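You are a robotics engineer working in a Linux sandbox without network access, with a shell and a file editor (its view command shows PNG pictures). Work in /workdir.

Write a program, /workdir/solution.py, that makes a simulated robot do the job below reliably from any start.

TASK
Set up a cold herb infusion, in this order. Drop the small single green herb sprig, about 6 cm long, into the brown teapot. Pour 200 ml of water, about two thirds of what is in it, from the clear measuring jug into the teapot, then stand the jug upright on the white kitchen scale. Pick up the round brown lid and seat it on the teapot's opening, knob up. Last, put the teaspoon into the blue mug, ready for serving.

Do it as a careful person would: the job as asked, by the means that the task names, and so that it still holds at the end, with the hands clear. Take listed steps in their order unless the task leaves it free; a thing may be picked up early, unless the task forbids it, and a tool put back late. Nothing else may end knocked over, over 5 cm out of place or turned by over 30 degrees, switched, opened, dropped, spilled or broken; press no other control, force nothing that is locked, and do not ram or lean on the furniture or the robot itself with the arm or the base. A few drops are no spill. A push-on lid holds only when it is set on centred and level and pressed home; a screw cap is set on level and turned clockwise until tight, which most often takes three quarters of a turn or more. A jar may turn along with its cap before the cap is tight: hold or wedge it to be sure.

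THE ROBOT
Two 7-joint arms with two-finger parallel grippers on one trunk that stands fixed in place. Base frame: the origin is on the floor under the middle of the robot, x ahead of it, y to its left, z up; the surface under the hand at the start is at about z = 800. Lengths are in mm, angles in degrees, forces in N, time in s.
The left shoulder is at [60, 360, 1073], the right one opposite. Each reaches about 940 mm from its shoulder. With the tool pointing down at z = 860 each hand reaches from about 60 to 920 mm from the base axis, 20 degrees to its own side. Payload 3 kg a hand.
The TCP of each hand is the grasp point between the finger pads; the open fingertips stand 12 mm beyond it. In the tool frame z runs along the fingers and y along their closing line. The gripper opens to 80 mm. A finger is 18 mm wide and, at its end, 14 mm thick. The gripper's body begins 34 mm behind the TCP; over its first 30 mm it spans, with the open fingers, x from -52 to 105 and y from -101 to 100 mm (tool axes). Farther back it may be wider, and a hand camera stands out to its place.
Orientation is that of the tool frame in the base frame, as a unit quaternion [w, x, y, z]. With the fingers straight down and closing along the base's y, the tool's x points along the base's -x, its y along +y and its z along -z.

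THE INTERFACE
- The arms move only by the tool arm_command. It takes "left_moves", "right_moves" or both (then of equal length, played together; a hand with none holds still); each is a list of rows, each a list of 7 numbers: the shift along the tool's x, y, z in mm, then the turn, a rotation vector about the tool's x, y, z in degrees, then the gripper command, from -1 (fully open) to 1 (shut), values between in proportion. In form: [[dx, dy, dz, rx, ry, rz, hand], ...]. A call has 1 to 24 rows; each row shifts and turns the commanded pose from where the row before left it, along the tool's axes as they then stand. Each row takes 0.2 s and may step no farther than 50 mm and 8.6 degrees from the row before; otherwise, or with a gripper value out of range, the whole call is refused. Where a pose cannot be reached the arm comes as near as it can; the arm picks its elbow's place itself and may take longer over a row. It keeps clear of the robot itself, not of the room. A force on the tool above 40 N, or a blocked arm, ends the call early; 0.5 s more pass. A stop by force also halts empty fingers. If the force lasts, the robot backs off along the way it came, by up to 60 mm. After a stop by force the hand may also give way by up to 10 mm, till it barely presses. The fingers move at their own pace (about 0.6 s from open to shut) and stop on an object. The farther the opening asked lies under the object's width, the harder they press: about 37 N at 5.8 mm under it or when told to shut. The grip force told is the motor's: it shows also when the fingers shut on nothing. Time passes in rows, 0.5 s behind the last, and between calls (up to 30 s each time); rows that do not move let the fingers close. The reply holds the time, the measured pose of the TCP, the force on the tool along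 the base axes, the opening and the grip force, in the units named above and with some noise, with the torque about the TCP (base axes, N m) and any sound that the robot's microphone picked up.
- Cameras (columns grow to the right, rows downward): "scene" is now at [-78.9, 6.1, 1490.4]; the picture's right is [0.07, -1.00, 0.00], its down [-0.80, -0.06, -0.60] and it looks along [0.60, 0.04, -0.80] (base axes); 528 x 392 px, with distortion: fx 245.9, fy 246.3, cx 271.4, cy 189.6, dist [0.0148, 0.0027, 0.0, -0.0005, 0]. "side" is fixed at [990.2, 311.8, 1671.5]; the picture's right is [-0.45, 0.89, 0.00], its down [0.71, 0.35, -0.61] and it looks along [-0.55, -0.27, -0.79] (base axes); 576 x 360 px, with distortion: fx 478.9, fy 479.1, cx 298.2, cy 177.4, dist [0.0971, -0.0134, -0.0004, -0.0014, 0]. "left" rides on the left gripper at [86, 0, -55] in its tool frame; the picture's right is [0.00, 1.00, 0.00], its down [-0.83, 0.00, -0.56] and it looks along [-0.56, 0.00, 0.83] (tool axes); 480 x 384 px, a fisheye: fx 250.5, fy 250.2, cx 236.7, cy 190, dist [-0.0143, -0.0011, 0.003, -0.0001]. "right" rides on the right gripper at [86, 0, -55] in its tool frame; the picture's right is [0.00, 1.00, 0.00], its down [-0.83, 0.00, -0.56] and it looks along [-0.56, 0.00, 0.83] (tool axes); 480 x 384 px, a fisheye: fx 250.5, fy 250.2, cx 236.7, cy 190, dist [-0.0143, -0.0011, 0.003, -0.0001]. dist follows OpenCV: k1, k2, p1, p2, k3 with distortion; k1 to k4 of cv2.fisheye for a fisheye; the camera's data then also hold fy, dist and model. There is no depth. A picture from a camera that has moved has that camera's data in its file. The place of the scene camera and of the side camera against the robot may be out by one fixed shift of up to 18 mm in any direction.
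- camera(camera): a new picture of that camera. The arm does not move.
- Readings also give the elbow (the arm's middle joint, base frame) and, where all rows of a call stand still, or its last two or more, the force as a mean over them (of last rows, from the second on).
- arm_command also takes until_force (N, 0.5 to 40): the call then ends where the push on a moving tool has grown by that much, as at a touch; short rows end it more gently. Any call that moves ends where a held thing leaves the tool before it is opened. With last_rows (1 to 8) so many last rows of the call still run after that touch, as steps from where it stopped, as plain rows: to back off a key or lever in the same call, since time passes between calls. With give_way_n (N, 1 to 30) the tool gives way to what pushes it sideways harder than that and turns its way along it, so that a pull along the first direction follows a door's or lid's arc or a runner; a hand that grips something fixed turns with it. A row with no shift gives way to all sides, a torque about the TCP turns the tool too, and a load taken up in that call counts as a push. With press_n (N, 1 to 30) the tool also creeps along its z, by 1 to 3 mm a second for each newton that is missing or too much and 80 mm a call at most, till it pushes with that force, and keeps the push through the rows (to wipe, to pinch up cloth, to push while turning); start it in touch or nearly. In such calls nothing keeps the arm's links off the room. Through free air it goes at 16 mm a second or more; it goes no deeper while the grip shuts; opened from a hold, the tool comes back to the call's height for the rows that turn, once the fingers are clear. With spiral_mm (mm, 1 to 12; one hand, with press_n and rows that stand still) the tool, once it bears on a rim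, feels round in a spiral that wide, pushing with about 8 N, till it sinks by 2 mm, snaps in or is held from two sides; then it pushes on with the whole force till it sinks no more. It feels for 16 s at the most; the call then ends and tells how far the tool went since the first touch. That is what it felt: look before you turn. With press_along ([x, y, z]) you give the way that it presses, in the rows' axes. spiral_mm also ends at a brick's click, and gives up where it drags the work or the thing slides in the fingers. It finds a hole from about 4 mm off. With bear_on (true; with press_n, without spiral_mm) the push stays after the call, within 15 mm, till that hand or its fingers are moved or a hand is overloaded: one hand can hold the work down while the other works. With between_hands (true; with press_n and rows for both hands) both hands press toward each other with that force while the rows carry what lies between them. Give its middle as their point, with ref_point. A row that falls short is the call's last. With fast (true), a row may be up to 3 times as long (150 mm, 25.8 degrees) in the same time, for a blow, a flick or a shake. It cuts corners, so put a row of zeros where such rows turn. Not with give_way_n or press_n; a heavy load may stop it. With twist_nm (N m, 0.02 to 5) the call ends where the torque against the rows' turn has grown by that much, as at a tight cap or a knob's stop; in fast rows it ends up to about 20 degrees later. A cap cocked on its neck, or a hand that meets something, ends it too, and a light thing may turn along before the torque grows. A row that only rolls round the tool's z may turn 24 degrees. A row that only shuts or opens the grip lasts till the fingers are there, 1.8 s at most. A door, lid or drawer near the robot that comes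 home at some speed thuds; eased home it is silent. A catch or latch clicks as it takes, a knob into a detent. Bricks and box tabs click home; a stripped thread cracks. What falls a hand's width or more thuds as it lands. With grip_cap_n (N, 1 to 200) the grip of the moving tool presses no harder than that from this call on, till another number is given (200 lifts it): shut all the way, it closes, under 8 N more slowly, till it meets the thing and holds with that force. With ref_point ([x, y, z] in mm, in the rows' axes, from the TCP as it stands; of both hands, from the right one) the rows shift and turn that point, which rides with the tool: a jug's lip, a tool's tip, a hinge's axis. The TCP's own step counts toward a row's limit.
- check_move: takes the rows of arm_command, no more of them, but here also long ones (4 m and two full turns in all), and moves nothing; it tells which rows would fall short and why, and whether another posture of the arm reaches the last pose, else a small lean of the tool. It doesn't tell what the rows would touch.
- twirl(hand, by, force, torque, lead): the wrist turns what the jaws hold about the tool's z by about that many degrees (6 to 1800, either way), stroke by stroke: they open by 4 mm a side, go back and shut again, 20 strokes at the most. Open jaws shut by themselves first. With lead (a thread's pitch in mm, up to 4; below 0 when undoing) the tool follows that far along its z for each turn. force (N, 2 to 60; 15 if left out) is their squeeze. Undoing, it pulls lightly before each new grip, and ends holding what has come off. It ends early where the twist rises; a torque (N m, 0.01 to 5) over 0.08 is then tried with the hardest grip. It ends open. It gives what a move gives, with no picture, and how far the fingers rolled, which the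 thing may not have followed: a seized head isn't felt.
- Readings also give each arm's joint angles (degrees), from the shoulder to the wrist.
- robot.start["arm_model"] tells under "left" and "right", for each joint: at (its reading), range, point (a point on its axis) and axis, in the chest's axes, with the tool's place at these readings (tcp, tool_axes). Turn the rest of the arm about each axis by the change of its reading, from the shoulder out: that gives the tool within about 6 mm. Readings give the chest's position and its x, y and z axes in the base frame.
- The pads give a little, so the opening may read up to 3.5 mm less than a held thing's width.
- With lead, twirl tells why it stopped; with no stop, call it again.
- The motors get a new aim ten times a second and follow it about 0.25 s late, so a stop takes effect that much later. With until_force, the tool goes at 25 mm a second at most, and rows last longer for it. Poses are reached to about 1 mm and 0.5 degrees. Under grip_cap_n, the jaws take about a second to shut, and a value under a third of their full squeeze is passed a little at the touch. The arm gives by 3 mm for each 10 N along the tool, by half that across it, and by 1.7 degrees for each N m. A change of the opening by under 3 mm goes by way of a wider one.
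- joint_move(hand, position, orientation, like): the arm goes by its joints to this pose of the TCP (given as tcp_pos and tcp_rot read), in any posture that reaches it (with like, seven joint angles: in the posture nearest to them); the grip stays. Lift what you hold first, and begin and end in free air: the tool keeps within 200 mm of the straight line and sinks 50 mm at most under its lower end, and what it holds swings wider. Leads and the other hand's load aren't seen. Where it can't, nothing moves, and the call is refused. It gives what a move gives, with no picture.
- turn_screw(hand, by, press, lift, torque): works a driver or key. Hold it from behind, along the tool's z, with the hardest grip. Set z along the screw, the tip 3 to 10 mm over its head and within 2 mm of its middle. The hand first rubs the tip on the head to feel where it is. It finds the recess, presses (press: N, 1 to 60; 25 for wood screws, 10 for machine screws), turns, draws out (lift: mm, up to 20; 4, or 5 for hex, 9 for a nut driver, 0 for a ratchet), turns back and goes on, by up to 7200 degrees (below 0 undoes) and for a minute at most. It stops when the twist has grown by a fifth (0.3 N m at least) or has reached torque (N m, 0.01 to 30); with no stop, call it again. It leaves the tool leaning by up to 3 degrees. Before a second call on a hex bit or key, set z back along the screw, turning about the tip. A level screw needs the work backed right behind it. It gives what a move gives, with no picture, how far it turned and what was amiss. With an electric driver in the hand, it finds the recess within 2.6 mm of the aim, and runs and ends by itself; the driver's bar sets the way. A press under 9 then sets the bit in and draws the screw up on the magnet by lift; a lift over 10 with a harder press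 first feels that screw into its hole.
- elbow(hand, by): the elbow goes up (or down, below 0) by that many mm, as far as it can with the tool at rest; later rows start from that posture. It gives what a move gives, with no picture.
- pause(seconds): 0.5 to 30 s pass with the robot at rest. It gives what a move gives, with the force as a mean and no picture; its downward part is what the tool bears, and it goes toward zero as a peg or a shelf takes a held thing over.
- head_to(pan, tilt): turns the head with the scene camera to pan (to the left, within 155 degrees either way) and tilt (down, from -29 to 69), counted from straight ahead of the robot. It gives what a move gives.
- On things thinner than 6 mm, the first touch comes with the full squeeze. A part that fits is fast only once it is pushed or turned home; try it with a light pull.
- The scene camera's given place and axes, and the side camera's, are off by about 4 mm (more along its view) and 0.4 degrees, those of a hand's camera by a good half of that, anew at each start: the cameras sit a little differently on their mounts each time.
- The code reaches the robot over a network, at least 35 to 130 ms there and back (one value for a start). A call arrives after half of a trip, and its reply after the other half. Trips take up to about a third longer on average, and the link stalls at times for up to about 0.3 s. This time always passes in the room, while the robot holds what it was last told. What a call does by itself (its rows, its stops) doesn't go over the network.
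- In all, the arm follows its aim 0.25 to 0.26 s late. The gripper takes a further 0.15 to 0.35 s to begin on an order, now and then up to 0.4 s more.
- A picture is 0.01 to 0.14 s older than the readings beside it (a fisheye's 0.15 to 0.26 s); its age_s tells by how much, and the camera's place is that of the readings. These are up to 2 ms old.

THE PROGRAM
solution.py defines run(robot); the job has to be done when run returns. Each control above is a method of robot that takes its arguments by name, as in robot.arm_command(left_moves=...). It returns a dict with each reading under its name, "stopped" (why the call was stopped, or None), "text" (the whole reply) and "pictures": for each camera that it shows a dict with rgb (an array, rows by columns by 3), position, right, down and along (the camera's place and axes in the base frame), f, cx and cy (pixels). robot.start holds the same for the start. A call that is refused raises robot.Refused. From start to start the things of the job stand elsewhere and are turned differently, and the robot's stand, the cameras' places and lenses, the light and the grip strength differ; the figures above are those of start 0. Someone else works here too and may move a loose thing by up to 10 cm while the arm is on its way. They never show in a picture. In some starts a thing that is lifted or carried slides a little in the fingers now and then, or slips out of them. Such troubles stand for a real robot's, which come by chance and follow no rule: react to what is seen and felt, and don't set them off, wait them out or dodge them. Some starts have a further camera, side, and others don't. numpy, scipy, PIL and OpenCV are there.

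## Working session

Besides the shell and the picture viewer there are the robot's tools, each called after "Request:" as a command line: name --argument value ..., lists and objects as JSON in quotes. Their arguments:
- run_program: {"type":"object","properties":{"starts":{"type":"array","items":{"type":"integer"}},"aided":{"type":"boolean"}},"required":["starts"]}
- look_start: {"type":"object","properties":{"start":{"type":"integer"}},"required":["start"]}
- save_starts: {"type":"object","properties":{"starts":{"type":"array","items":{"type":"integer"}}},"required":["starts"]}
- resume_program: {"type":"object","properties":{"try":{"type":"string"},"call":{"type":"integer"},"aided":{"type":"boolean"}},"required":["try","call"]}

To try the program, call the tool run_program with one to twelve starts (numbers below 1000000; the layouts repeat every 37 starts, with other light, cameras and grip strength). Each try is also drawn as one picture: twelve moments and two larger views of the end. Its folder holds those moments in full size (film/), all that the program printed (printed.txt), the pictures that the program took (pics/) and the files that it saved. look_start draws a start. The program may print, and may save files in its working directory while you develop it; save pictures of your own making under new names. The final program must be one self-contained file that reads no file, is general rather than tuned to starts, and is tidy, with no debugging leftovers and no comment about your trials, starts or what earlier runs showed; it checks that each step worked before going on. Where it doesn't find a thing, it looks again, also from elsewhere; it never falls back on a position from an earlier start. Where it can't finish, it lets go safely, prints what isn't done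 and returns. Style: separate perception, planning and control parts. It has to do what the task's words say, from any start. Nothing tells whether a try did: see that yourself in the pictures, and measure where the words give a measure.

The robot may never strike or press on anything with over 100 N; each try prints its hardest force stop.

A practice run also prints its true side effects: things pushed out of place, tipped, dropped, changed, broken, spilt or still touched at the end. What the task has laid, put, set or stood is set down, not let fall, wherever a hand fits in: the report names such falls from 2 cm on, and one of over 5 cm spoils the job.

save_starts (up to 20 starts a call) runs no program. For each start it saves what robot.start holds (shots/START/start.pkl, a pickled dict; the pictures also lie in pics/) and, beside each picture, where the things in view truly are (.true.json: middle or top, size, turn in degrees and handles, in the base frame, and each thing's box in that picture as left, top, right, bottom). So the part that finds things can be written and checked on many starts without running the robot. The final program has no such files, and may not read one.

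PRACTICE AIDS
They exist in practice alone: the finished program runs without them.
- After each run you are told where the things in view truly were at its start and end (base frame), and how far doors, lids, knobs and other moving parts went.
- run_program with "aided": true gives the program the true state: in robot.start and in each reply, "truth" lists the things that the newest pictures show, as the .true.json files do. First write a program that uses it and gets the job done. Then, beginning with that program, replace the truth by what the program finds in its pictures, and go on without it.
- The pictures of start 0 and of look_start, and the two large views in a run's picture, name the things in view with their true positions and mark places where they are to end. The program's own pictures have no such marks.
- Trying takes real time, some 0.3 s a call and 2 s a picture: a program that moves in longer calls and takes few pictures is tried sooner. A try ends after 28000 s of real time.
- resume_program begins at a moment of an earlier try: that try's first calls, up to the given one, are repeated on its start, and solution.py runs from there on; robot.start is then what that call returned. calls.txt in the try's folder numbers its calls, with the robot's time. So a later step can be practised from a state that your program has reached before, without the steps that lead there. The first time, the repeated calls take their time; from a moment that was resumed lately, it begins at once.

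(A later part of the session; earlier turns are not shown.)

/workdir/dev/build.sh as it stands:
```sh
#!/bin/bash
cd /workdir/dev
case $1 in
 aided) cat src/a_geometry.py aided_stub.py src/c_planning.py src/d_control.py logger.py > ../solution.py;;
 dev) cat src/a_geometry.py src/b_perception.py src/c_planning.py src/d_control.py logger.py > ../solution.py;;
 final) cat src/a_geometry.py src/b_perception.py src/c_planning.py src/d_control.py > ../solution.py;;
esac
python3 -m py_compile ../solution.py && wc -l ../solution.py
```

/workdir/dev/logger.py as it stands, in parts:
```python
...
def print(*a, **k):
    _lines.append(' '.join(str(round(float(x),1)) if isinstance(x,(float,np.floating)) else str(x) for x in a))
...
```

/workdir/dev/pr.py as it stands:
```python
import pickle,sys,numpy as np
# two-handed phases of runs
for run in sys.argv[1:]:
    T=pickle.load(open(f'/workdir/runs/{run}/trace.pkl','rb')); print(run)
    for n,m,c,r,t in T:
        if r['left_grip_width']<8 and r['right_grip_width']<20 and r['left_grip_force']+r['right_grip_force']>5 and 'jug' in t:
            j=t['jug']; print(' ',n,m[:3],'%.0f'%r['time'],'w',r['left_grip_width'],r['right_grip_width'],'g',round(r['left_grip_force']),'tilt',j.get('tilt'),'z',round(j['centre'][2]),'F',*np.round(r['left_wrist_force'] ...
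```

Request:
run_program --starts '[101,103,108,120,122,126,131,132,141,143]' --aided true

```text
start 101: the program ran to its end; ended at 592 s after 326 calls; force stops 0; side effects: none; picture: runs/038_start101/film.png
truly, at the start (base frame, mm): marjoram sprig middle [436.0, 292.0, 806.0], turned 104.0 degrees; teapot middle [696.0, 50.0, 859.0], turned 0.0 degrees; measuring jug middle [682.0, 217.0, 872.0], turned -9.0 degrees; kitchen scale pan top [578.0, 450.0, 818.0], turned -90.0 degrees; teapot lid middle [491.0, 138.0, 820.0], turned -90.0 degrees; teaspoon middle [642.0, -141.0, 807.0], turned 91.0 degrees; mug middle [520.0, -227.0, 847.0], turned 2.0 degrees; kitchen scale tare button middle [474.0, 395.0, 819.0], slid to -0.0 (shut 0.0, open 2.0); bottle cap middle [758.0, 455.0, 913.0], turned 3.0 degrees; lemon sign middle [844.0, 310.0, 928.0], turned -84.0 degrees; bottle cap middle [803.0, 399.0, 913.0], turned 162.0 degrees; kitchen scale middle [560.0, 450.0, 809.0], turned -90.0 degrees; dropper cap middle [755.0, 497.0, 875.0], turned -117.0 degrees; ramekin middle [810.0, -200.0, 823.0], turned -90.0 degrees; rose jar clasp middle [804.0, 212.0, 910.0], turned to 9.0 degrees (shut 184.0, open 9.0)
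truly, at the end (base frame, mm): marjoram sprig middle [709.0, 52.0, 831.0], turned 176.0 degrees; teapot middle [696.0, 50.0, 859.0], turned 0.0 degrees; measuring jug middle [575.0, 439.0, 890.0], turned -122.0 degrees; kitchen scale pan top [578.0, 450.0, 818.0], turned -90.0 degrees; teapot lid middle [699.0, 51.0, 929.0], turned -87.0 degrees; teaspoon middle [489.0, -222.0, 867.0], turned 3.0 degrees; mug middle [520.0, -227.0, 847.0], turned 2.0 degrees; kitchen scale tare button middle [474.0, 395.0, 819.0], slid to -0.0 (shut 0.0, open 2.0); kitchen scale middle [560.0, 450.0, 809.0], turned -90.0 degrees; bottle cap middle [758.0, 455.0, 913.0], turned 3.0 degrees; flour scoop middle [610.0, -405.0, 821.0], turned 174.0 degrees; dropper cap middle [755.0, 497.0, 875.0], turned -117.0 degrees; bottle cap middle [803.0, 399.0, 913.0], turned 162.0 degrees; bottle cap middle [797.0, 441.0, 894.0], turned 108.0 degrees; dropper cap middle [783.0, 522.0, 875.0], turned -134.0 degrees; dropper cap middle [795.0, 480.0, 875.0], turned 73.0 degrees
truly, parts that move: kitchen scale tare button slides from 0 (shut) to 2 (open) mm: -0 at the start, -0 to -0 on the way, -0 at the end; rose jar clasp turns from 184 (shut) to 9 (open) degrees: 9 at the start, 9 to 9 on the way, 9 at the end; chamomile jar clasp turns from 184 (shut) to 9 (open) degrees: 9 at the start, 9 to 9 on the way, 9 at the end; rose jar lid turns from 0 (shut) to 221 (open) degrees: 221 at the start, 221 to 221 on the way, 221 at the end; bottle drawer slides from 0 (shut) to 310 (open) mm: 0 at the start, 0 to 0 on the way, 0 at the end; packing drawer slides from 0 (shut) to 310 (open) mm: 0 at the start, 0 to 0 on the way, 0 at the end
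The scale shows 266 g: about 194 ml have left the jug. | All four steps are done.

start 103: the program ran to its end; ended at 568 s after 318 calls; force stops 0; side effects: none; picture: runs/038_start103/film.png
truly, at the start (base frame, mm): marjoram sprig middle [355.0, 164.0, 806.0], turned -136.0 degrees; teapot middle [596.0, 50.0, 859.0], turned 0.0 degrees; measuring jug middle [587.0, 258.0, 872.0], turned 17.0 degrees; kitchen scale pan top [478.0, 450.0, 818.0], turned -90.0 degrees; teapot lid middle [384.0, 36.0, 820.0], turned -149.0 degrees; teaspoon middle [466.0, -163.0, 807.0], turned 46.0 degrees; mug middle [574.0, -293.0, 847.0], turned -12.0 degrees; bottle cap middle [658.0, 455.0, 913.0], turned 3.0 degrees; lemon sign middle [744.0, 310.0, 928.0], turned -84.0 degrees; bottle cap middle [703.0, 399.0, 913.0], turned 162.0 degrees; dropper cap middle [655.0, 497.0, 875.0], turned -117.0 degrees; bottle cap middle [697.0, 441.0, 894.0], turned 108.0 degrees; rose jar clasp middle [704.0, 212.0, 910.0], turned to 9.0 degrees (shut 184.0, open 9.0); dropper cap middle [695.0, 480.0, 875.0], turned 73.0 degrees; dropper cap middle [745.0, 398.0, 875.0], turned 160.0 degrees; oil bottle middle [658.0, 455.0, 863.0], turned 3.0 degrees
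truly, at the end (base frame, mm): marjoram sprig middle [629.0, 49.0, 833.0], turned -126.0 degrees; teapot middle [596.0, 50.0, 859.0], turned 0.0 degrees; measuring jug middle [469.0, 442.0, 890.0], turned -134.0 degrees; kitchen scale pan top [478.0, 450.0, 818.0], turned -90.0 degrees; teapot lid middle [600.0, 50.0, 929.0], turned -149.0 degrees; teaspoon middle [564.0, -279.0, 866.0], turned -115.0 degrees; mug middle [574.0, -293.0, 847.0], turned -12.0 degrees; bottle cap middle [658.0, 455.0, 913.0], turned 3.0 degrees; dropper cap middle [655.0, 497.0, 875.0], turned -117.0 degrees; bottle cap middle [703.0, 399.0, 913.0], turned 162.0 degrees; bottle cap middle [697.0, 441.0, 894.0], turned 108.0 degrees; lemon sign middle [744.0, 310.0, 928.0], turned -84.0 degrees; dropper cap middle [695.0, 480.0, 875.0], turned 73.0 degrees; dropper cap middle [683.0, 522.0, 875.0], turned -134.0 degrees; flour scoop middle [510.0, -405.0, 821.0], turned 174.0 degrees; oil bottle middle [658.0, 455.0, 863.0], turned 3.0 degrees
truly, parts that move: rose jar clasp turns from 184 (shut) to 9 (open) degrees: 9 at the start, 9 to 9 on the way, 9 at the end; kitchen scale tare button slides from 0 (shut) to 2 (open) mm: -0 at the start, -0 to -0 on the way, -0 at the end; chamomile jar clasp turns from 184 (shut) to 9 (open) degrees: 9 at the start, 9 to 9 on the way, 9 at the end; rose jar lid turns from 0 (shut) to 221 (open) degrees: 221 at the start, 221 to 221 on the way, 221 at the end; wire lever turns from 34 (shut) to 0 (open) degrees: 0 at the start, 0 to 0 on the way, 0 at the end; bottle stopper turns from 0 (shut) to 115 (open) degrees: 0 at the start, 0 to 0 on the way, 0 at the end; bottle drawer slides from 0 (shut) to 310 (open) mm: 0 at the start, 0 to 0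 on the way, 0 at the end; packing drawer slides from 0 (shut) to 310 (open) mm: 0 at the start, 0 to 0 on the way, 0 at the end
The scale shows 269 g: about 191 ml have left the jug. | Setback: the spoon is no longer in the hand. | All four steps are done.

start 108: the program ran to its end; ended at 524 s after 282 calls; force stops 0; side effects: none; picture: runs/038_start108/film.png
truly, at the start (base frame, mm): marjoram sprig middle [472.0, 259.0, 806.0], turned 155.0 degrees; teapot middle [696.0, 0.0, 859.0], turned 0.0 degrees; measuring jug middle [665.0, 193.0, 872.0], turned 38.0 degrees; kitchen scale pan top [578.0, 400.0, 818.0], turned -90.0 degrees; teapot lid middle [456.0, 167.0, 820.0], turned -85.0 degrees; teaspoon middle [475.0, -283.0, 807.0], turned 40.0 degrees; mug middle [680.0, -308.0, 847.0], turned -24.0 degrees; ramekin middle [810.0, -250.0, 823.0], turned -90.0 degrees; lemon sign middle [844.0, 260.0, 928.0], turned -84.0 degrees; flour scoop middle [610.0, -455.0, 821.0], turned 174.0 degrees; bottle cap middle [758.0, 405.0, 913.0], turned 3.0 degrees; bottle cap middle [950.0, -320.0, 906.0], turned -90.0 degrees; kitchen scale tare button middle [474.0, 345.0, 819.0], slid to -0.0 (shut 0.0, open 2.0); bottle cap middle [803.0, 349.0, 913.0], turned 162.0 degrees; dip dish middle [820.0, -380.0, 815.0], turned -90.0 degrees; rose jar clasp middle [804.0, 162.0, 910.0], turned to 9.0 degrees (shut 184.0, open 9.0)
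truly, at the end (base frame, mm): marjoram sprig middle [702.0, -18.0, 834.0], turned 114.0 degrees; teapot middle [696.0, 0.0, 859.0], turned 0.0 degrees; measuring jug middle [577.0, 390.0, 890.0], turned -129.0 degrees; kitchen scale pan top [578.0, 400.0, 818.0], turned -90.0 degrees; teapot lid middle [700.0, 1.0, 929.0], turned -81.0 degrees; teaspoon middle [674.0, -287.0, 868.0], turned -133.0 degrees; mug middle [680.0, -308.0, 847.0], turned -24.0 degrees; kitchen scale tare button middle [474.0, 345.0, 819.0], slid to -0.0 (shut 0.0, open 2.0); kitchen scale middle [560.0, 400.0, 809.0], turned -90.0 degrees; bottle cap middle [758.0, 405.0, 913.0], turned 3.0 degrees; flour scoop middle [610.0, -455.0, 821.0], turned 174.0 degrees; dropper cap middle [755.0, 447.0, 875.0], turned -117.0 degrees; dropper cap middle [783.0, 472.0, 875.0], turned -134.0 degrees; dropper cap middle [795.0, 430.0, 875.0], turned 73.0 degrees; bottle cap middle [803.0, 349.0, 913.0], turned 162.0 degrees; bottle cap middle [797.0, 391.0, 894.0], turned 108.0 degrees
truly, parts that move: kitchen scale tare button slides from 0 (shut) to 2 (open) mm: -0 at the start, -0 to -0 on the way, -0 at the end; rose jar clasp turns from 184 (shut) to 9 (open) degrees: 9 at the start, 9 to 9 on the way, 9 at the end; chamomile jar clasp turns from 184 (shut) to 9 (open) degrees: 9 at the start, 9 to 9 on the way, 9 at the end; rose jar lid turns from 0 (shut) to 221 (open) degrees: 221 at the start, 221 to 221 on the way, 221 at the end; bottle drawer slides from 0 (shut) to 310 (open) mm: 0 at the start, 0 to 0 on the way, 0 at the end; packing drawer slides from 0 (shut) to 310 (open) mm: 0 at the start, 0 to 0 on the way, 0 at the end
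The scale shows 265 g: about 195 ml have left the jug. | All four steps are done.

start 120: the program ran to its end; ended at 511 s after 275 calls; force stops 0; side effects: none; picture: runs/038_start120/film.png
truly, at the start (base frame, mm): marjoram sprig middle [382.0, -16.0, 806.0], turned -111.0 degrees; teapot middle [596.0, -50.0, 859.0], turned 0.0 degrees; measuring jug middle [456.0, 181.0, 872.0], turned 173.0 degrees; kitchen scale pan top [478.0, 350.0, 818.0], turned -90.0 degrees; teapot lid middle [413.0, -127.0, 820.0], turned 2.0 degrees; teaspoon middle [493.0, -425.0, 807.0], turned -177.0 degrees; mug middle [387.0, -319.0, 847.0], turned 144.0 degrees; lemon sign middle [744.0, 210.0, 928.0], turned -84.0 degrees; rose sign middle [783.0, 123.0, 929.0], turned -90.0 degrees; bottle cap middle [703.0, 299.0, 913.0], turned 162.0 degrees; bottle cap middle [657.0, 355.0, 913.0], turned 3.0 degrees; rose jar clasp middle [704.0, 112.0, 910.0], turned to 9.0 degrees (shut 184.0, open 9.0); dropper cap middle [745.0, 298.0, 875.0], turned 160.0 degrees; bottle cap middle [697.0, 341.0, 894.0], turned 108.0 degrees; bottle cap middle [772.0, 331.0, 913.0], turned 175.0 degrees; lavender sign middle [865.0, 287.0, 929.0], turned -84.0 degrees
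truly, at the end (base frame, mm): marjoram sprig middle [603.0, -45.0, 834.0], turned -44.0 degrees; teapot middle [596.0, -50.0, 859.0], turned 0.0 degrees; measuring jug middle [491.0, 334.0, 890.0], turned -61.0 degrees; kitchen scale pan top [478.0, 350.0, 818.0], turned -90.0 degrees; teapot lid middle [599.0, -50.0, 929.0], turned 2.0 degrees; teaspoon middle [386.0, -334.0, 868.0], turned 14.0 degrees; mug middle [387.0, -319.0, 847.0], turned 143.0 degrees; bottle cap middle [657.0, 355.0, 913.0], turned 3.0 degrees; dropper cap middle [655.0, 397.0, 875.0], turned -117.0 degrees; dropper cap middle [683.0, 423.0, 875.0], turned -134.0 degrees; dropper cap middle [695.0, 380.0, 875.0], turned 73.0 degrees; bottle cap middle [697.0, 341.0, 894.0], turned 108.0 degrees; wire lever middle [798.0, 496.0, 1017.0], turned to 0.0 degrees (shut 34.0, open 0.0); bottle cap middle [703.0, 299.0, 913.0], turned 162.0 degrees; bottle stopper middle [815.0, 509.0, 1065.0], turned to 0.0 degrees (shut 0.0, open 115.0); oil bottle middle [732.0, 398.0, 904.0], turned -161.0 degrees
truly, parts that move: rose jar clasp turns from 184 (shut) to 9 (open) degrees: 9 at the start, 9 to 9 on the way, 9 at the end; wire lever turns from 34 (shut) to 0 (open) degrees: 0 at the start, 0 to 0 on the way, 0 at the end; bottle stopper turns from 0 (shut) to 115 (open) degrees: 0 at the start, 0 to 0 on the way, 0 at the end; chamomile jar clasp turns from 184 (shut) to 9 (open) degrees: 9 at the start, 9 to 9 on the way, 9 at the end; lavender jar clasp turns from 184 (shut) to 9 (open) degrees: 9 at the start, 9 to 9 on the way, 9 at the end; rose jar lid turns from 0 (shut) to 221 (open) degrees: 221 at the start, 221 to 221 on the way, 221 at the end; kitchen scale tare button slides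 from 0 (shut) to 2 (open) mm: -0 at the start, -0 to -0 on the way, -0 at the end; bottle drawer slides from 0 (shut) to 310 (open) mm: 0 at the start, 0 to 0 on the way, 0 at the end
The scale shows 257 g: about 203 ml have left the jug. | All four steps are done.

start 122: the program ran to its end; ended at 604 s after 324 calls; force stops 0; side effects: none; picture: runs/038_start122/film.png
truly, at the start (base frame, mm): marjoram sprig middle [407.0, 145.0, 806.0], turned -109.0 degrees; teapot middle [593.0, -42.0, 859.0], turned -17.0 degrees; measuring jug middle [564.0, 191.0, 872.0], turned 170.0 degrees; kitchen scale pan top [478.0, 400.0, 818.0], turned -90.0 degrees; teapot lid middle [357.0, 46.0, 820.0], turned 9.0 degrees; teaspoon middle [399.0, -242.0, 807.0], turned -16.0 degrees; mug middle [582.0, -308.0, 847.0], turned -78.0 degrees; lemon sign middle [744.0, 260.0, 928.0], turned -84.0 degrees; bottle cap middle [703.0, 349.0, 913.0], turned 162.0 degrees; rose sign middle [783.0, 172.0, 929.0], turned -90.0 degrees; rose jar clasp middle [704.0, 162.0, 910.0], turned to 9.0 degrees (shut 184.0, open 9.0); bottle cap middle [658.0, 405.0, 913.0], turned 3.0 degrees; bottle cap middle [697.0, 391.0, 894.0], turned 108.0 degrees; dropper cap middle [745.0, 348.0, 875.0], turned 160.0 degrees; bottle cap middle [772.0, 381.0, 913.0], turned 175.0 degrees; lemon jar middle [741.0, 265.0, 876.0], turned -90.0 degrees
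truly, at the end (base frame, mm): marjoram sprig middle [605.0, -67.0, 833.0], turned -65.0 degrees; teapot middle [593.0, -43.0, 859.0], turned -15.0 degrees; measuring jug middle [475.0, 388.0, 890.0], turned -132.0 degrees; kitchen scale pan top [478.0, 400.0, 818.0], turned -90.0 degrees; teapot lid middle [597.0, -43.0, 929.0], turned 9.0 degrees; teaspoon middle [584.0, -277.0, 867.0], turned -120.0 degrees; mug middle [582.0, -308.0, 847.0], turned -78.0 degrees; bottle cap middle [658.0, 405.0, 913.0], turned 3.0 degrees; dropper cap middle [655.0, 447.0, 875.0], turned -117.0 degrees; dropper cap middle [683.0, 472.0, 875.0], turned -134.0 degrees; bottle cap middle [703.0, 349.0, 913.0], turned 162.0 degrees; dropper cap middle [695.0, 430.0, 875.0], turned 73.0 degrees; bottle cap middle [697.0, 391.0, 894.0], turned 108.0 degrees; oil bottle middle [732.0, 447.0, 904.0], turned -161.0 degrees; oil bottle middle [658.0, 405.0, 863.0], turned 3.0 degrees; flour scoop middle [510.0, -455.0, 821.0], turned 174.0 degrees
truly, parts that move: rose jar clasp turns from 184 (shut) to 9 (open) degrees: 9 at the start, 9 to 9 on the way, 9 at the end; kitchen scale tare button slides from 0 (shut) to 2 (open) mm: -0 at the start, -0 to -0 on the way, -0 at the end; chamomile jar clasp turns from 184 (shut) to 9 (open) degrees: 9 at the start, 9 to 9 on the way, 9 at the end; rose jar lid turns from 0 (shut) to 221 (open) degrees: 221 at the start, 221 to 221 on the way, 221 at the end; bottle stopper turns from 0 (shut) to 115 (open) degrees: 0 at the start, 0 to 0 on the way, 0 at the end; wire lever turns from 34 (shut) to 0 (open) degrees: 0 at the start, 0 to 0 on the way, 0 at the end; bottle drawer slides from 0 (shut) to 310 (open) mm: 0 at the start, 0 to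 0 on the way, 0 at the end; packing drawer slides from 0 (shut) to 310 (open) mm: 0 at the start, 0 to 0 on the way, 0 at the end
The scale shows 268 g: about 192 ml have left the jug. | All four steps are done.

start 126: the program ran to its end; ended at 574 s after 304 calls; force stops 0; side effects: none; picture: runs/038_start126/film.png
truly, at the start (base frame, mm): marjoram sprig middle [411.0, 72.0, 806.0], turned 137.0 degrees; teapot middle [646.0, -50.0, 859.0], turned 0.0 degrees; measuring jug middle [598.0, 131.0, 872.0], turned 167.0 degrees; kitchen scale pan top [528.0, 350.0, 818.0], turned -90.0 degrees; teapot lid middle [414.0, -85.0, 820.0], turned -77.0 degrees; teaspoon middle [652.0, -307.0, 807.0], turned -88.0 degrees; mug middle [450.0, -240.0, 847.0], turned 44.0 degrees; lemon sign middle [794.0, 210.0, 928.0], turned -84.0 degrees; rose jar clasp middle [754.0, 112.0, 910.0], turned to 9.0 degrees (shut 184.0, open 9.0); rose sign middle [833.0, 123.0, 929.0], turned -90.0 degrees; bottle cap middle [753.0, 299.0, 913.0], turned 162.0 degrees; bottle cap middle [707.0, 355.0, 913.0], turned 3.0 degrees; bottle cap middle [747.0, 341.0, 894.0], turned 108.0 degrees; dropper cap middle [795.0, 298.0, 875.0], turned 160.0 degrees; chamomile jar clasp middle [921.0, 38.0, 994.0], turned to 9.0 degrees (shut 184.0, open 9.0); flour scoop middle [560.0, -505.0, 821.0], turned 174.0 degrees
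truly, at the end (base frame, mm): marjoram sprig middle [666.0, -19.0, 836.0], turned 134.0 degrees; teapot middle [646.0, -50.0, 859.0], turned 0.0 degrees; measuring jug middle [523.0, 339.0, 890.0], turned -134.0 degrees; kitchen scale pan top [528.0, 350.0, 818.0], turned -90.0 degrees; teapot lid middle [649.0, -49.0, 929.0], turned -77.0 degrees; teaspoon middle [429.0, -239.0, 867.0], turned -59.0 degrees; mug middle [450.0, -240.0, 847.0], turned 44.0 degrees; bottle cap middle [707.0, 355.0, 913.0], turned 3.0 degrees; dropper cap middle [705.0, 397.0, 875.0], turned -117.0 degrees; dropper cap middle [733.0, 423.0, 875.0], turned -134.0 degrees; kitchen scale middle [510.0, 350.0, 809.0], turned -90.0 degrees; dropper cap middle [745.0, 380.0, 875.0], turned 73.0 degrees; flour scoop middle [560.0, -505.0, 821.0], turned 174.0 degrees; bottle cap middle [747.0, 341.0, 894.0], turned 108.0 degrees; kitchen scale tare button middle [424.0, 295.0, 819.0], slid to -0.0 (shut 0.0, open 2.0); bottle cap middle [753.0, 299.0, 913.0], turned 162.0 degrees
truly, parts that move: rose jar clasp turns from 184 (shut) to 9 (open) degrees: 9 at the start, 9 to 9 on the way, 9 at the end; chamomile jar clasp turns from 184 (shut) to 9 (open) degrees: 9 at the start, 9 to 9 on the way, 9 at the end; kitchen scale tare button slides from 0 (shut) to 2 (open) mm: -0 at the start, -0 to -0 on the way, -0 at the end; lavender jar clasp turns from 184 (shut) to 9 (open) degrees: 9 at the start, 9 to 9 on the way, 9 at the end; bottle drawer slides from 0 (shut) to 310 (open) mm: 0 at the start, 0 to 0 on the way, 0 at the end; rose jar lid turns from 0 (shut) to 221 (open) degrees: 221 at the start, 221 to 221 on the way, 221 at the end; packing drawer slides from 0 (shut) to 310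 (open) mm: 0 at the start, 0 to 0 on the way, 0 at the end
The scale shows 244 g: about 216 ml have left the jug. | All four steps are done.

start 131: the program ran to its end; ended at 516 s after 276 calls; force stops 0; side effects: none; picture: runs/038_start131/film.png
truly, at the start (base frame, mm): marjoram sprig middle [433.0, 101.0, 806.0], turned 54.0 degrees; teapot middle [646.0, -50.0, 859.0], turned 0.0 degrees; measuring jug middle [625.0, 146.0, 872.0], turned 168.0 degrees; kitchen scale pan top [528.0, 350.0, 818.0], turned -90.0 degrees; teapot lid middle [434.0, -44.0, 820.0], turned -92.0 degrees; teaspoon middle [407.0, -337.0, 807.0], turned 67.0 degrees; mug middle [527.0, -307.0, 847.0], turned -171.0 degrees; lemon sign middle [794.0, 210.0, 928.0], turned -84.0 degrees; rose jar clasp middle [754.0, 112.0, 910.0], turned to 9.0 degrees (shut 184.0, open 9.0); bottle cap middle [707.0, 355.0, 913.0], turned 3.0 degrees; bottle cap middle [753.0, 299.0, 913.0], turned 162.0 degrees; kitchen scale tare button middle [424.0, 295.0, 819.0], slid to -0.0 (shut 0.0, open 2.0); rose sign middle [833.0, 122.0, 929.0], turned -90.0 degrees; kitchen scale middle [510.0, 350.0, 809.0], turned -90.0 degrees; bottle cap middle [747.0, 341.0, 894.0], turned 108.0 degrees; dropper cap middle [705.0, 397.0, 875.0], turned -117.0 degrees
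truly, at the end (base frame, mm): marjoram sprig middle [674.0, -59.0, 834.0], turned 143.0 degrees; teapot middle [646.0, -50.0, 859.0], turned 0.0 degrees; measuring jug middle [524.0, 336.0, 890.0], turned -136.0 degrees; kitchen scale pan top [528.0, 350.0, 818.0], turned -90.0 degrees; teapot lid middle [651.0, -50.0, 929.0], turned -92.0 degrees; teaspoon middle [547.0, -294.0, 865.0], turned -104.0 degrees; mug middle [527.0, -307.0, 847.0], turned -171.0 degrees; bottle cap middle [707.0, 355.0, 913.0], turned 3.0 degrees; dropper cap middle [705.0, 397.0, 875.0], turned -117.0 degrees; dropper cap middle [733.0, 422.0, 875.0], turned -134.0 degrees; kitchen scale middle [510.0, 350.0, 809.0], turned -90.0 degrees; dropper cap middle [745.0, 380.0, 875.0], turned 73.0 degrees; flour scoop middle [560.0, -505.0, 821.0], turned 174.0 degrees; bottle cap middle [747.0, 341.0, 894.0], turned 108.0 degrees; kitchen scale tare button middle [424.0, 295.0, 819.0], slid to -0.0 (shut 0.0, open 2.0); bottle cap middle [753.0, 299.0, 913.0], turned 162.0 degrees
truly, parts that move: rose jar clasp turns from 184 (shut) to 9 (open) degrees: 9 at the start, 9 to 9 on the way, 9 at the end; kitchen scale tare button slides from 0 (shut) to 2 (open) mm: -0 at the start, -0 to -0 on the way, -0 at the end; chamomile jar clasp turns from 184 (shut) to 9 (open) degrees: 9 at the start, 9 to 9 on the way, 9 at the end; lavender jar clasp turns from 184 (shut) to 9 (open) degrees: 9 at the start, 9 to 9 on the way, 9 at the end; bottle drawer slides from 0 (shut) to 310 (open) mm: 0 at the start, 0 to 0 on the way, 0 at the end; rose jar lid turns from 0 (shut) to 221 (open) degrees: 221 at the start, 221 to 221 on the way, 221 at the end; packing drawer slides from 0 (shut) to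 310 (open) mm: 0 at the start, 0 to 0 on the way, 0 at the end
The scale shows 258 g: about 202 ml have left the jug. | All four steps are done.

start 132: the program ran to its end; ended at 506 s after 275 calls; force stops 0; side effects: none; picture: runs/038_start132/film.png
truly, at the start (base frame, mm): marjoram sprig middle [388.0, 62.0, 806.0], turned 74.0 degrees; teapot middle [555.0, -5.0, 859.0], turned -78.0 degrees; measuring jug middle [392.0, 228.0, 872.0], turned 7.0 degrees; kitchen scale pan top [478.0, 400.0, 818.0], turned -90.0 degrees; teapot lid middle [374.0, -83.0, 820.0], turned 53.0 degrees; teaspoon middle [387.0, -189.0, 807.0], turned -169.0 degrees; mug middle [564.0, -279.0, 847.0], turned 90.0 degrees; lemon sign middle [744.0, 260.0, 928.0], turned -84.0 degrees; rose sign middle [783.0, 172.0, 929.0], turned -90.0 degrees; rose jar clasp middle [704.0, 162.0, 910.0], turned to 9.0 degrees (shut 184.0, open 9.0); bottle cap middle [703.0, 349.0, 913.0], turned 162.0 degrees; bottle cap middle [658.0, 405.0, 913.0], turned 3.0 degrees; bottle cap middle [697.0, 391.0, 894.0], turned 108.0 degrees; dropper cap middle [745.0, 348.0, 875.0], turned 160.0 degrees; lemon jar middle [741.0, 265.0, 876.0], turned -90.0 degrees; chamomile jar clasp middle [871.0, 88.0, 994.0], turned to 9.0 degrees (shut 184.0, open 9.0)
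truly, at the end (base frame, mm): marjoram sprig middle [572.0, -20.0, 834.0], turned 153.0 degrees; teapot middle [555.0, -5.0, 859.0], turned -78.0 degrees; measuring jug middle [469.0, 388.0, 890.0], turned -134.0 degrees; kitchen scale pan top [478.0, 400.0, 818.0], turned -90.0 degrees; teapot lid middle [556.0, -9.0, 929.0], turned 47.0 degrees; teaspoon middle [578.0, -286.0, 868.0], turned -135.0 degrees; mug middle [564.0, -279.0, 847.0], turned 90.0 degrees; bottle cap middle [658.0, 405.0, 913.0], turned 3.0 degrees; dropper cap middle [655.0, 447.0, 875.0], turned -117.0 degrees; dropper cap middle [683.0, 472.0, 875.0], turned -134.0 degrees; bottle cap middle [703.0, 349.0, 913.0], turned 162.0 degrees; dropper cap middle [695.0, 430.0, 875.0], turned 73.0 degrees; bottle cap middle [697.0, 391.0, 894.0], turned 108.0 degrees; oil bottle middle [732.0, 447.0, 904.0], turned -161.0 degrees; oil bottle middle [658.0, 405.0, 863.0], turned 3.0 degrees; flour scoop middle [510.0, -455.0, 821.0], turned 174.0 degrees
truly, parts that move: rose jar clasp turns from 184 (shut) to 9 (open) degrees: 9 at the start, 9 to 9 on the way, 9 at the end; chamomile jar clasp turns from 184 (shut) to 9 (open) degrees: 9 at the start, 9 to 9 on the way, 9 at the end; kitchen scale tare button slides from 0 (shut) to 2 (open) mm: -0 at the start, -0 to -0 on the way, -0 at the end; rose jar lid turns from 0 (shut) to 221 (open) degrees: 221 at the start, 221 to 221 on the way, 221 at the end; bottle stopper turns from 0 (shut) to 115 (open) degrees: 0 at the start, 0 to 0 on the way, 0 at the end; wire lever turns from 34 (shut) to 0 (open) degrees: 0 at the start, 0 to 0 on the way, 0 at the end; bottle drawer slides from 0 (shut) to 310 (open) mm: 0 at the start, 0 to 0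 on the way, 0 at the end; packing drawer slides from 0 (shut) to 310 (open) mm: 0 at the start, 0 to 0 on the way, 0 at the end
The scale shows 266 g: about 194 ml have left the jug. | All four steps are done.

start 141: the program ran to its end; ended at 517 s after 276 calls; force stops 0; side effects: none; picture: runs/038_start141/film.png
truly, at the start (base frame, mm): marjoram sprig middle [416.0, -152.0, 806.0], turned -101.0 degrees; teapot middle [646.0, -50.0, 859.0], turned 0.0 degrees; measuring jug middle [610.0, 137.0, 872.0], turned -68.0 degrees; kitchen scale pan top [528.0, 350.0, 818.0], turned -90.0 degrees; teapot lid middle [436.0, 88.0, 820.0], turned 52.0 degrees; teaspoon middle [485.0, -333.0, 807.0], turned 80.0 degrees; mug middle [608.0, -209.0, 847.0], turned -29.0 degrees; lemon sign middle [794.0, 210.0, 928.0], turned -84.0 degrees; bottle cap middle [707.0, 355.0, 913.0], turned 3.0 degrees; bottle cap middle [753.0, 299.0, 913.0], turned 162.0 degrees; rose jar clasp middle [754.0, 112.0, 910.0], turned to 9.0 degrees (shut 184.0, open 9.0); rose sign middle [833.0, 123.0, 929.0], turned -90.0 degrees; bottle cap middle [747.0, 341.0, 894.0], turned 108.0 degrees; dropper cap middle [705.0, 397.0, 875.0], turned -117.0 degrees; ramekin middle [760.0, -300.0, 823.0], turned -90.0 degrees; kitchen scale tare button middle [424.0, 295.0, 819.0], slid to -0.0 (shut 0.0, open 2.0)
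truly, at the end (base frame, mm): marjoram sprig middle [634.0, -49.0, 835.0], turned -32.0 degrees; teapot middle [646.0, -50.0, 859.0], turned 0.0 degrees; measuring jug middle [522.0, 337.0, 890.0], turned -123.0 degrees; kitchen scale pan top [528.0, 350.0, 818.0], turned -90.0 degrees; teapot lid middle [650.0, -51.0, 929.0], turned 52.0 degrees; teaspoon middle [595.0, -187.0, 866.0], turned -106.0 degrees; mug middle [608.0, -209.0, 847.0], turned -29.0 degrees; bottle cap middle [707.0, 355.0, 913.0], turned 3.0 degrees; dropper cap middle [705.0, 397.0, 875.0], turned -117.0 degrees; dropper cap middle [733.0, 423.0, 875.0], turned -134.0 degrees; kitchen scale middle [510.0, 350.0, 809.0], turned -90.0 degrees; dropper cap middle [745.0, 380.0, 875.0], turned 73.0 degrees; flour scoop middle [560.0, -505.0, 821.0], turned 174.0 degrees; bottle cap middle [747.0, 341.0, 894.0], turned 108.0 degrees; kitchen scale tare button middle [424.0, 295.0, 819.0], slid to -0.0 (shut 0.0, open 2.0); bottle cap middle [753.0, 299.0, 913.0], turned 162.0 degrees
truly, parts that move: rose jar clasp turns from 184 (shut) to 9 (open) degrees: 9 at the start, 9 to 9 on the way, 9 at the end; kitchen scale tare button slides from 0 (shut) to 2 (open) mm: -0 at the start, -0 to -0 on the way, -0 at the end; chamomile jar clasp turns from 184 (shut) to 9 (open) degrees: 9 at the start, 9 to 9 on the way, 9 at the end; lavender jar clasp turns from 184 (shut) to 9 (open) degrees: 9 at the start, 9 to 9 on the way, 9 at the end; bottle drawer slides from 0 (shut) to 310 (open) mm: 0 at the start, 0 to 0 on the way, 0 at the end; packing drawer slides from 0 (shut) to 310 (open) mm: 0 at the start, 0 to 0 on the way, 0 at the end; rose jar lid turns from 0 (shut) to 221 (open) degrees: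 221 at the start, 221 to 221 on the way, 221 at the end
The scale shows 254 g: about 206 ml have left the jug. | All four steps are done.

start 143: the program ran to its end; ended at 549 s after 308 calls; force stops 0; side effects: none; picture: runs/038_start143/film.png
truly, at the start (base frame, mm): marjoram sprig middle [454.0, 80.0, 806.0], turned 114.0 degrees; teapot middle [696.0, 50.0, 859.0], turned 0.0 degrees; measuring jug middle [651.0, 213.0, 872.0], turned 170.0 degrees; kitchen scale pan top [578.0, 450.0, 818.0], turned -90.0 degrees; teapot lid middle [488.0, -18.0, 820.0], turned 3.0 degrees; teaspoon middle [603.0, -180.0, 807.0], turned 117.0 degrees; mug middle [492.0, -212.0, 847.0], turned 95.0 degrees; kitchen scale tare button middle [474.0, 395.0, 819.0], slid to -0.0 (shut 0.0, open 2.0); lemon sign middle [844.0, 310.0, 928.0], turned -84.0 degrees; bottle cap middle [757.0, 455.0, 913.0], turned 3.0 degrees; rose jar clasp middle [804.0, 212.0, 910.0], turned to 9.0 degrees (shut 184.0, open 9.0)
truly, at the end (base frame, mm): marjoram sprig middle [698.0, 25.0, 834.0], turned 76.0 degrees; teapot middle [696.0, 50.0, 859.0], turned 0.0 degrees; measuring jug middle [575.0, 438.0, 890.0], turned -132.0 degrees; kitchen scale pan top [578.0, 450.0, 818.0], turned -90.0 degrees; teapot lid middle [698.0, 50.0, 929.0], turned -34.0 degrees; teaspoon middle [486.0, -219.0, 866.0], turned -25.0 degrees; mug middle [492.0, -212.0, 847.0], turned 95.0 degrees; kitchen scale tare button middle [474.0, 395.0, 819.0], slid to -0.0 (shut 0.0, open 2.0); kitchen scale middle [560.0, 450.0, 809.0], turned -90.0 degrees; bottle cap middle [757.0, 455.0, 913.0], turned 3.0 degrees; flour scoop middle [610.0, -405.0, 821.0], turned 174.0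 degrees; dropper cap middle [755.0, 497.0, 875.0], turned -117.0 degrees; bottle cap middle [803.0, 399.0, 913.0], turned 162.0 degrees; bottle cap middle [797.0, 441.0, 894.0], turned 108.0 degrees; dropper cap middle [783.0, 523.0, 875.0], turned -134.0 degrees; dropper cap middle [795.0, 480.0, 875.0], turned 73.0 degrees
truly, parts that move: kitchen scale tare button slides from 0 (shut) to 2 (open) mm: -0 at the start, -0 to -0 on the way, -0 at the end; rose jar clasp turns from 184 (shut) to 9 (open) degrees: 9 at the start, 9 to 9 on the way, 9 at the end; chamomile jar clasp turns from 184 (shut) to 9 (open) degrees: 9 at the start, 9 to 9 on the way, 9 at the end; rose jar lid turns from 0 (shut) to 221 (open) degrees: 221 at the start, 221 to 221 on the way, 221 at the end; bottle drawer slides from 0 (shut) to 310 (open) mm: 0 at the start, 0 to 0 on the way, 0 at the end; packing drawer slides from 0 (shut) to 310 (open) mm: 0 at the start, 0 to 0 on the way, 0 at the end
The scale shows 262 g: about 198 ml have left the jug. | All four steps are done.
```

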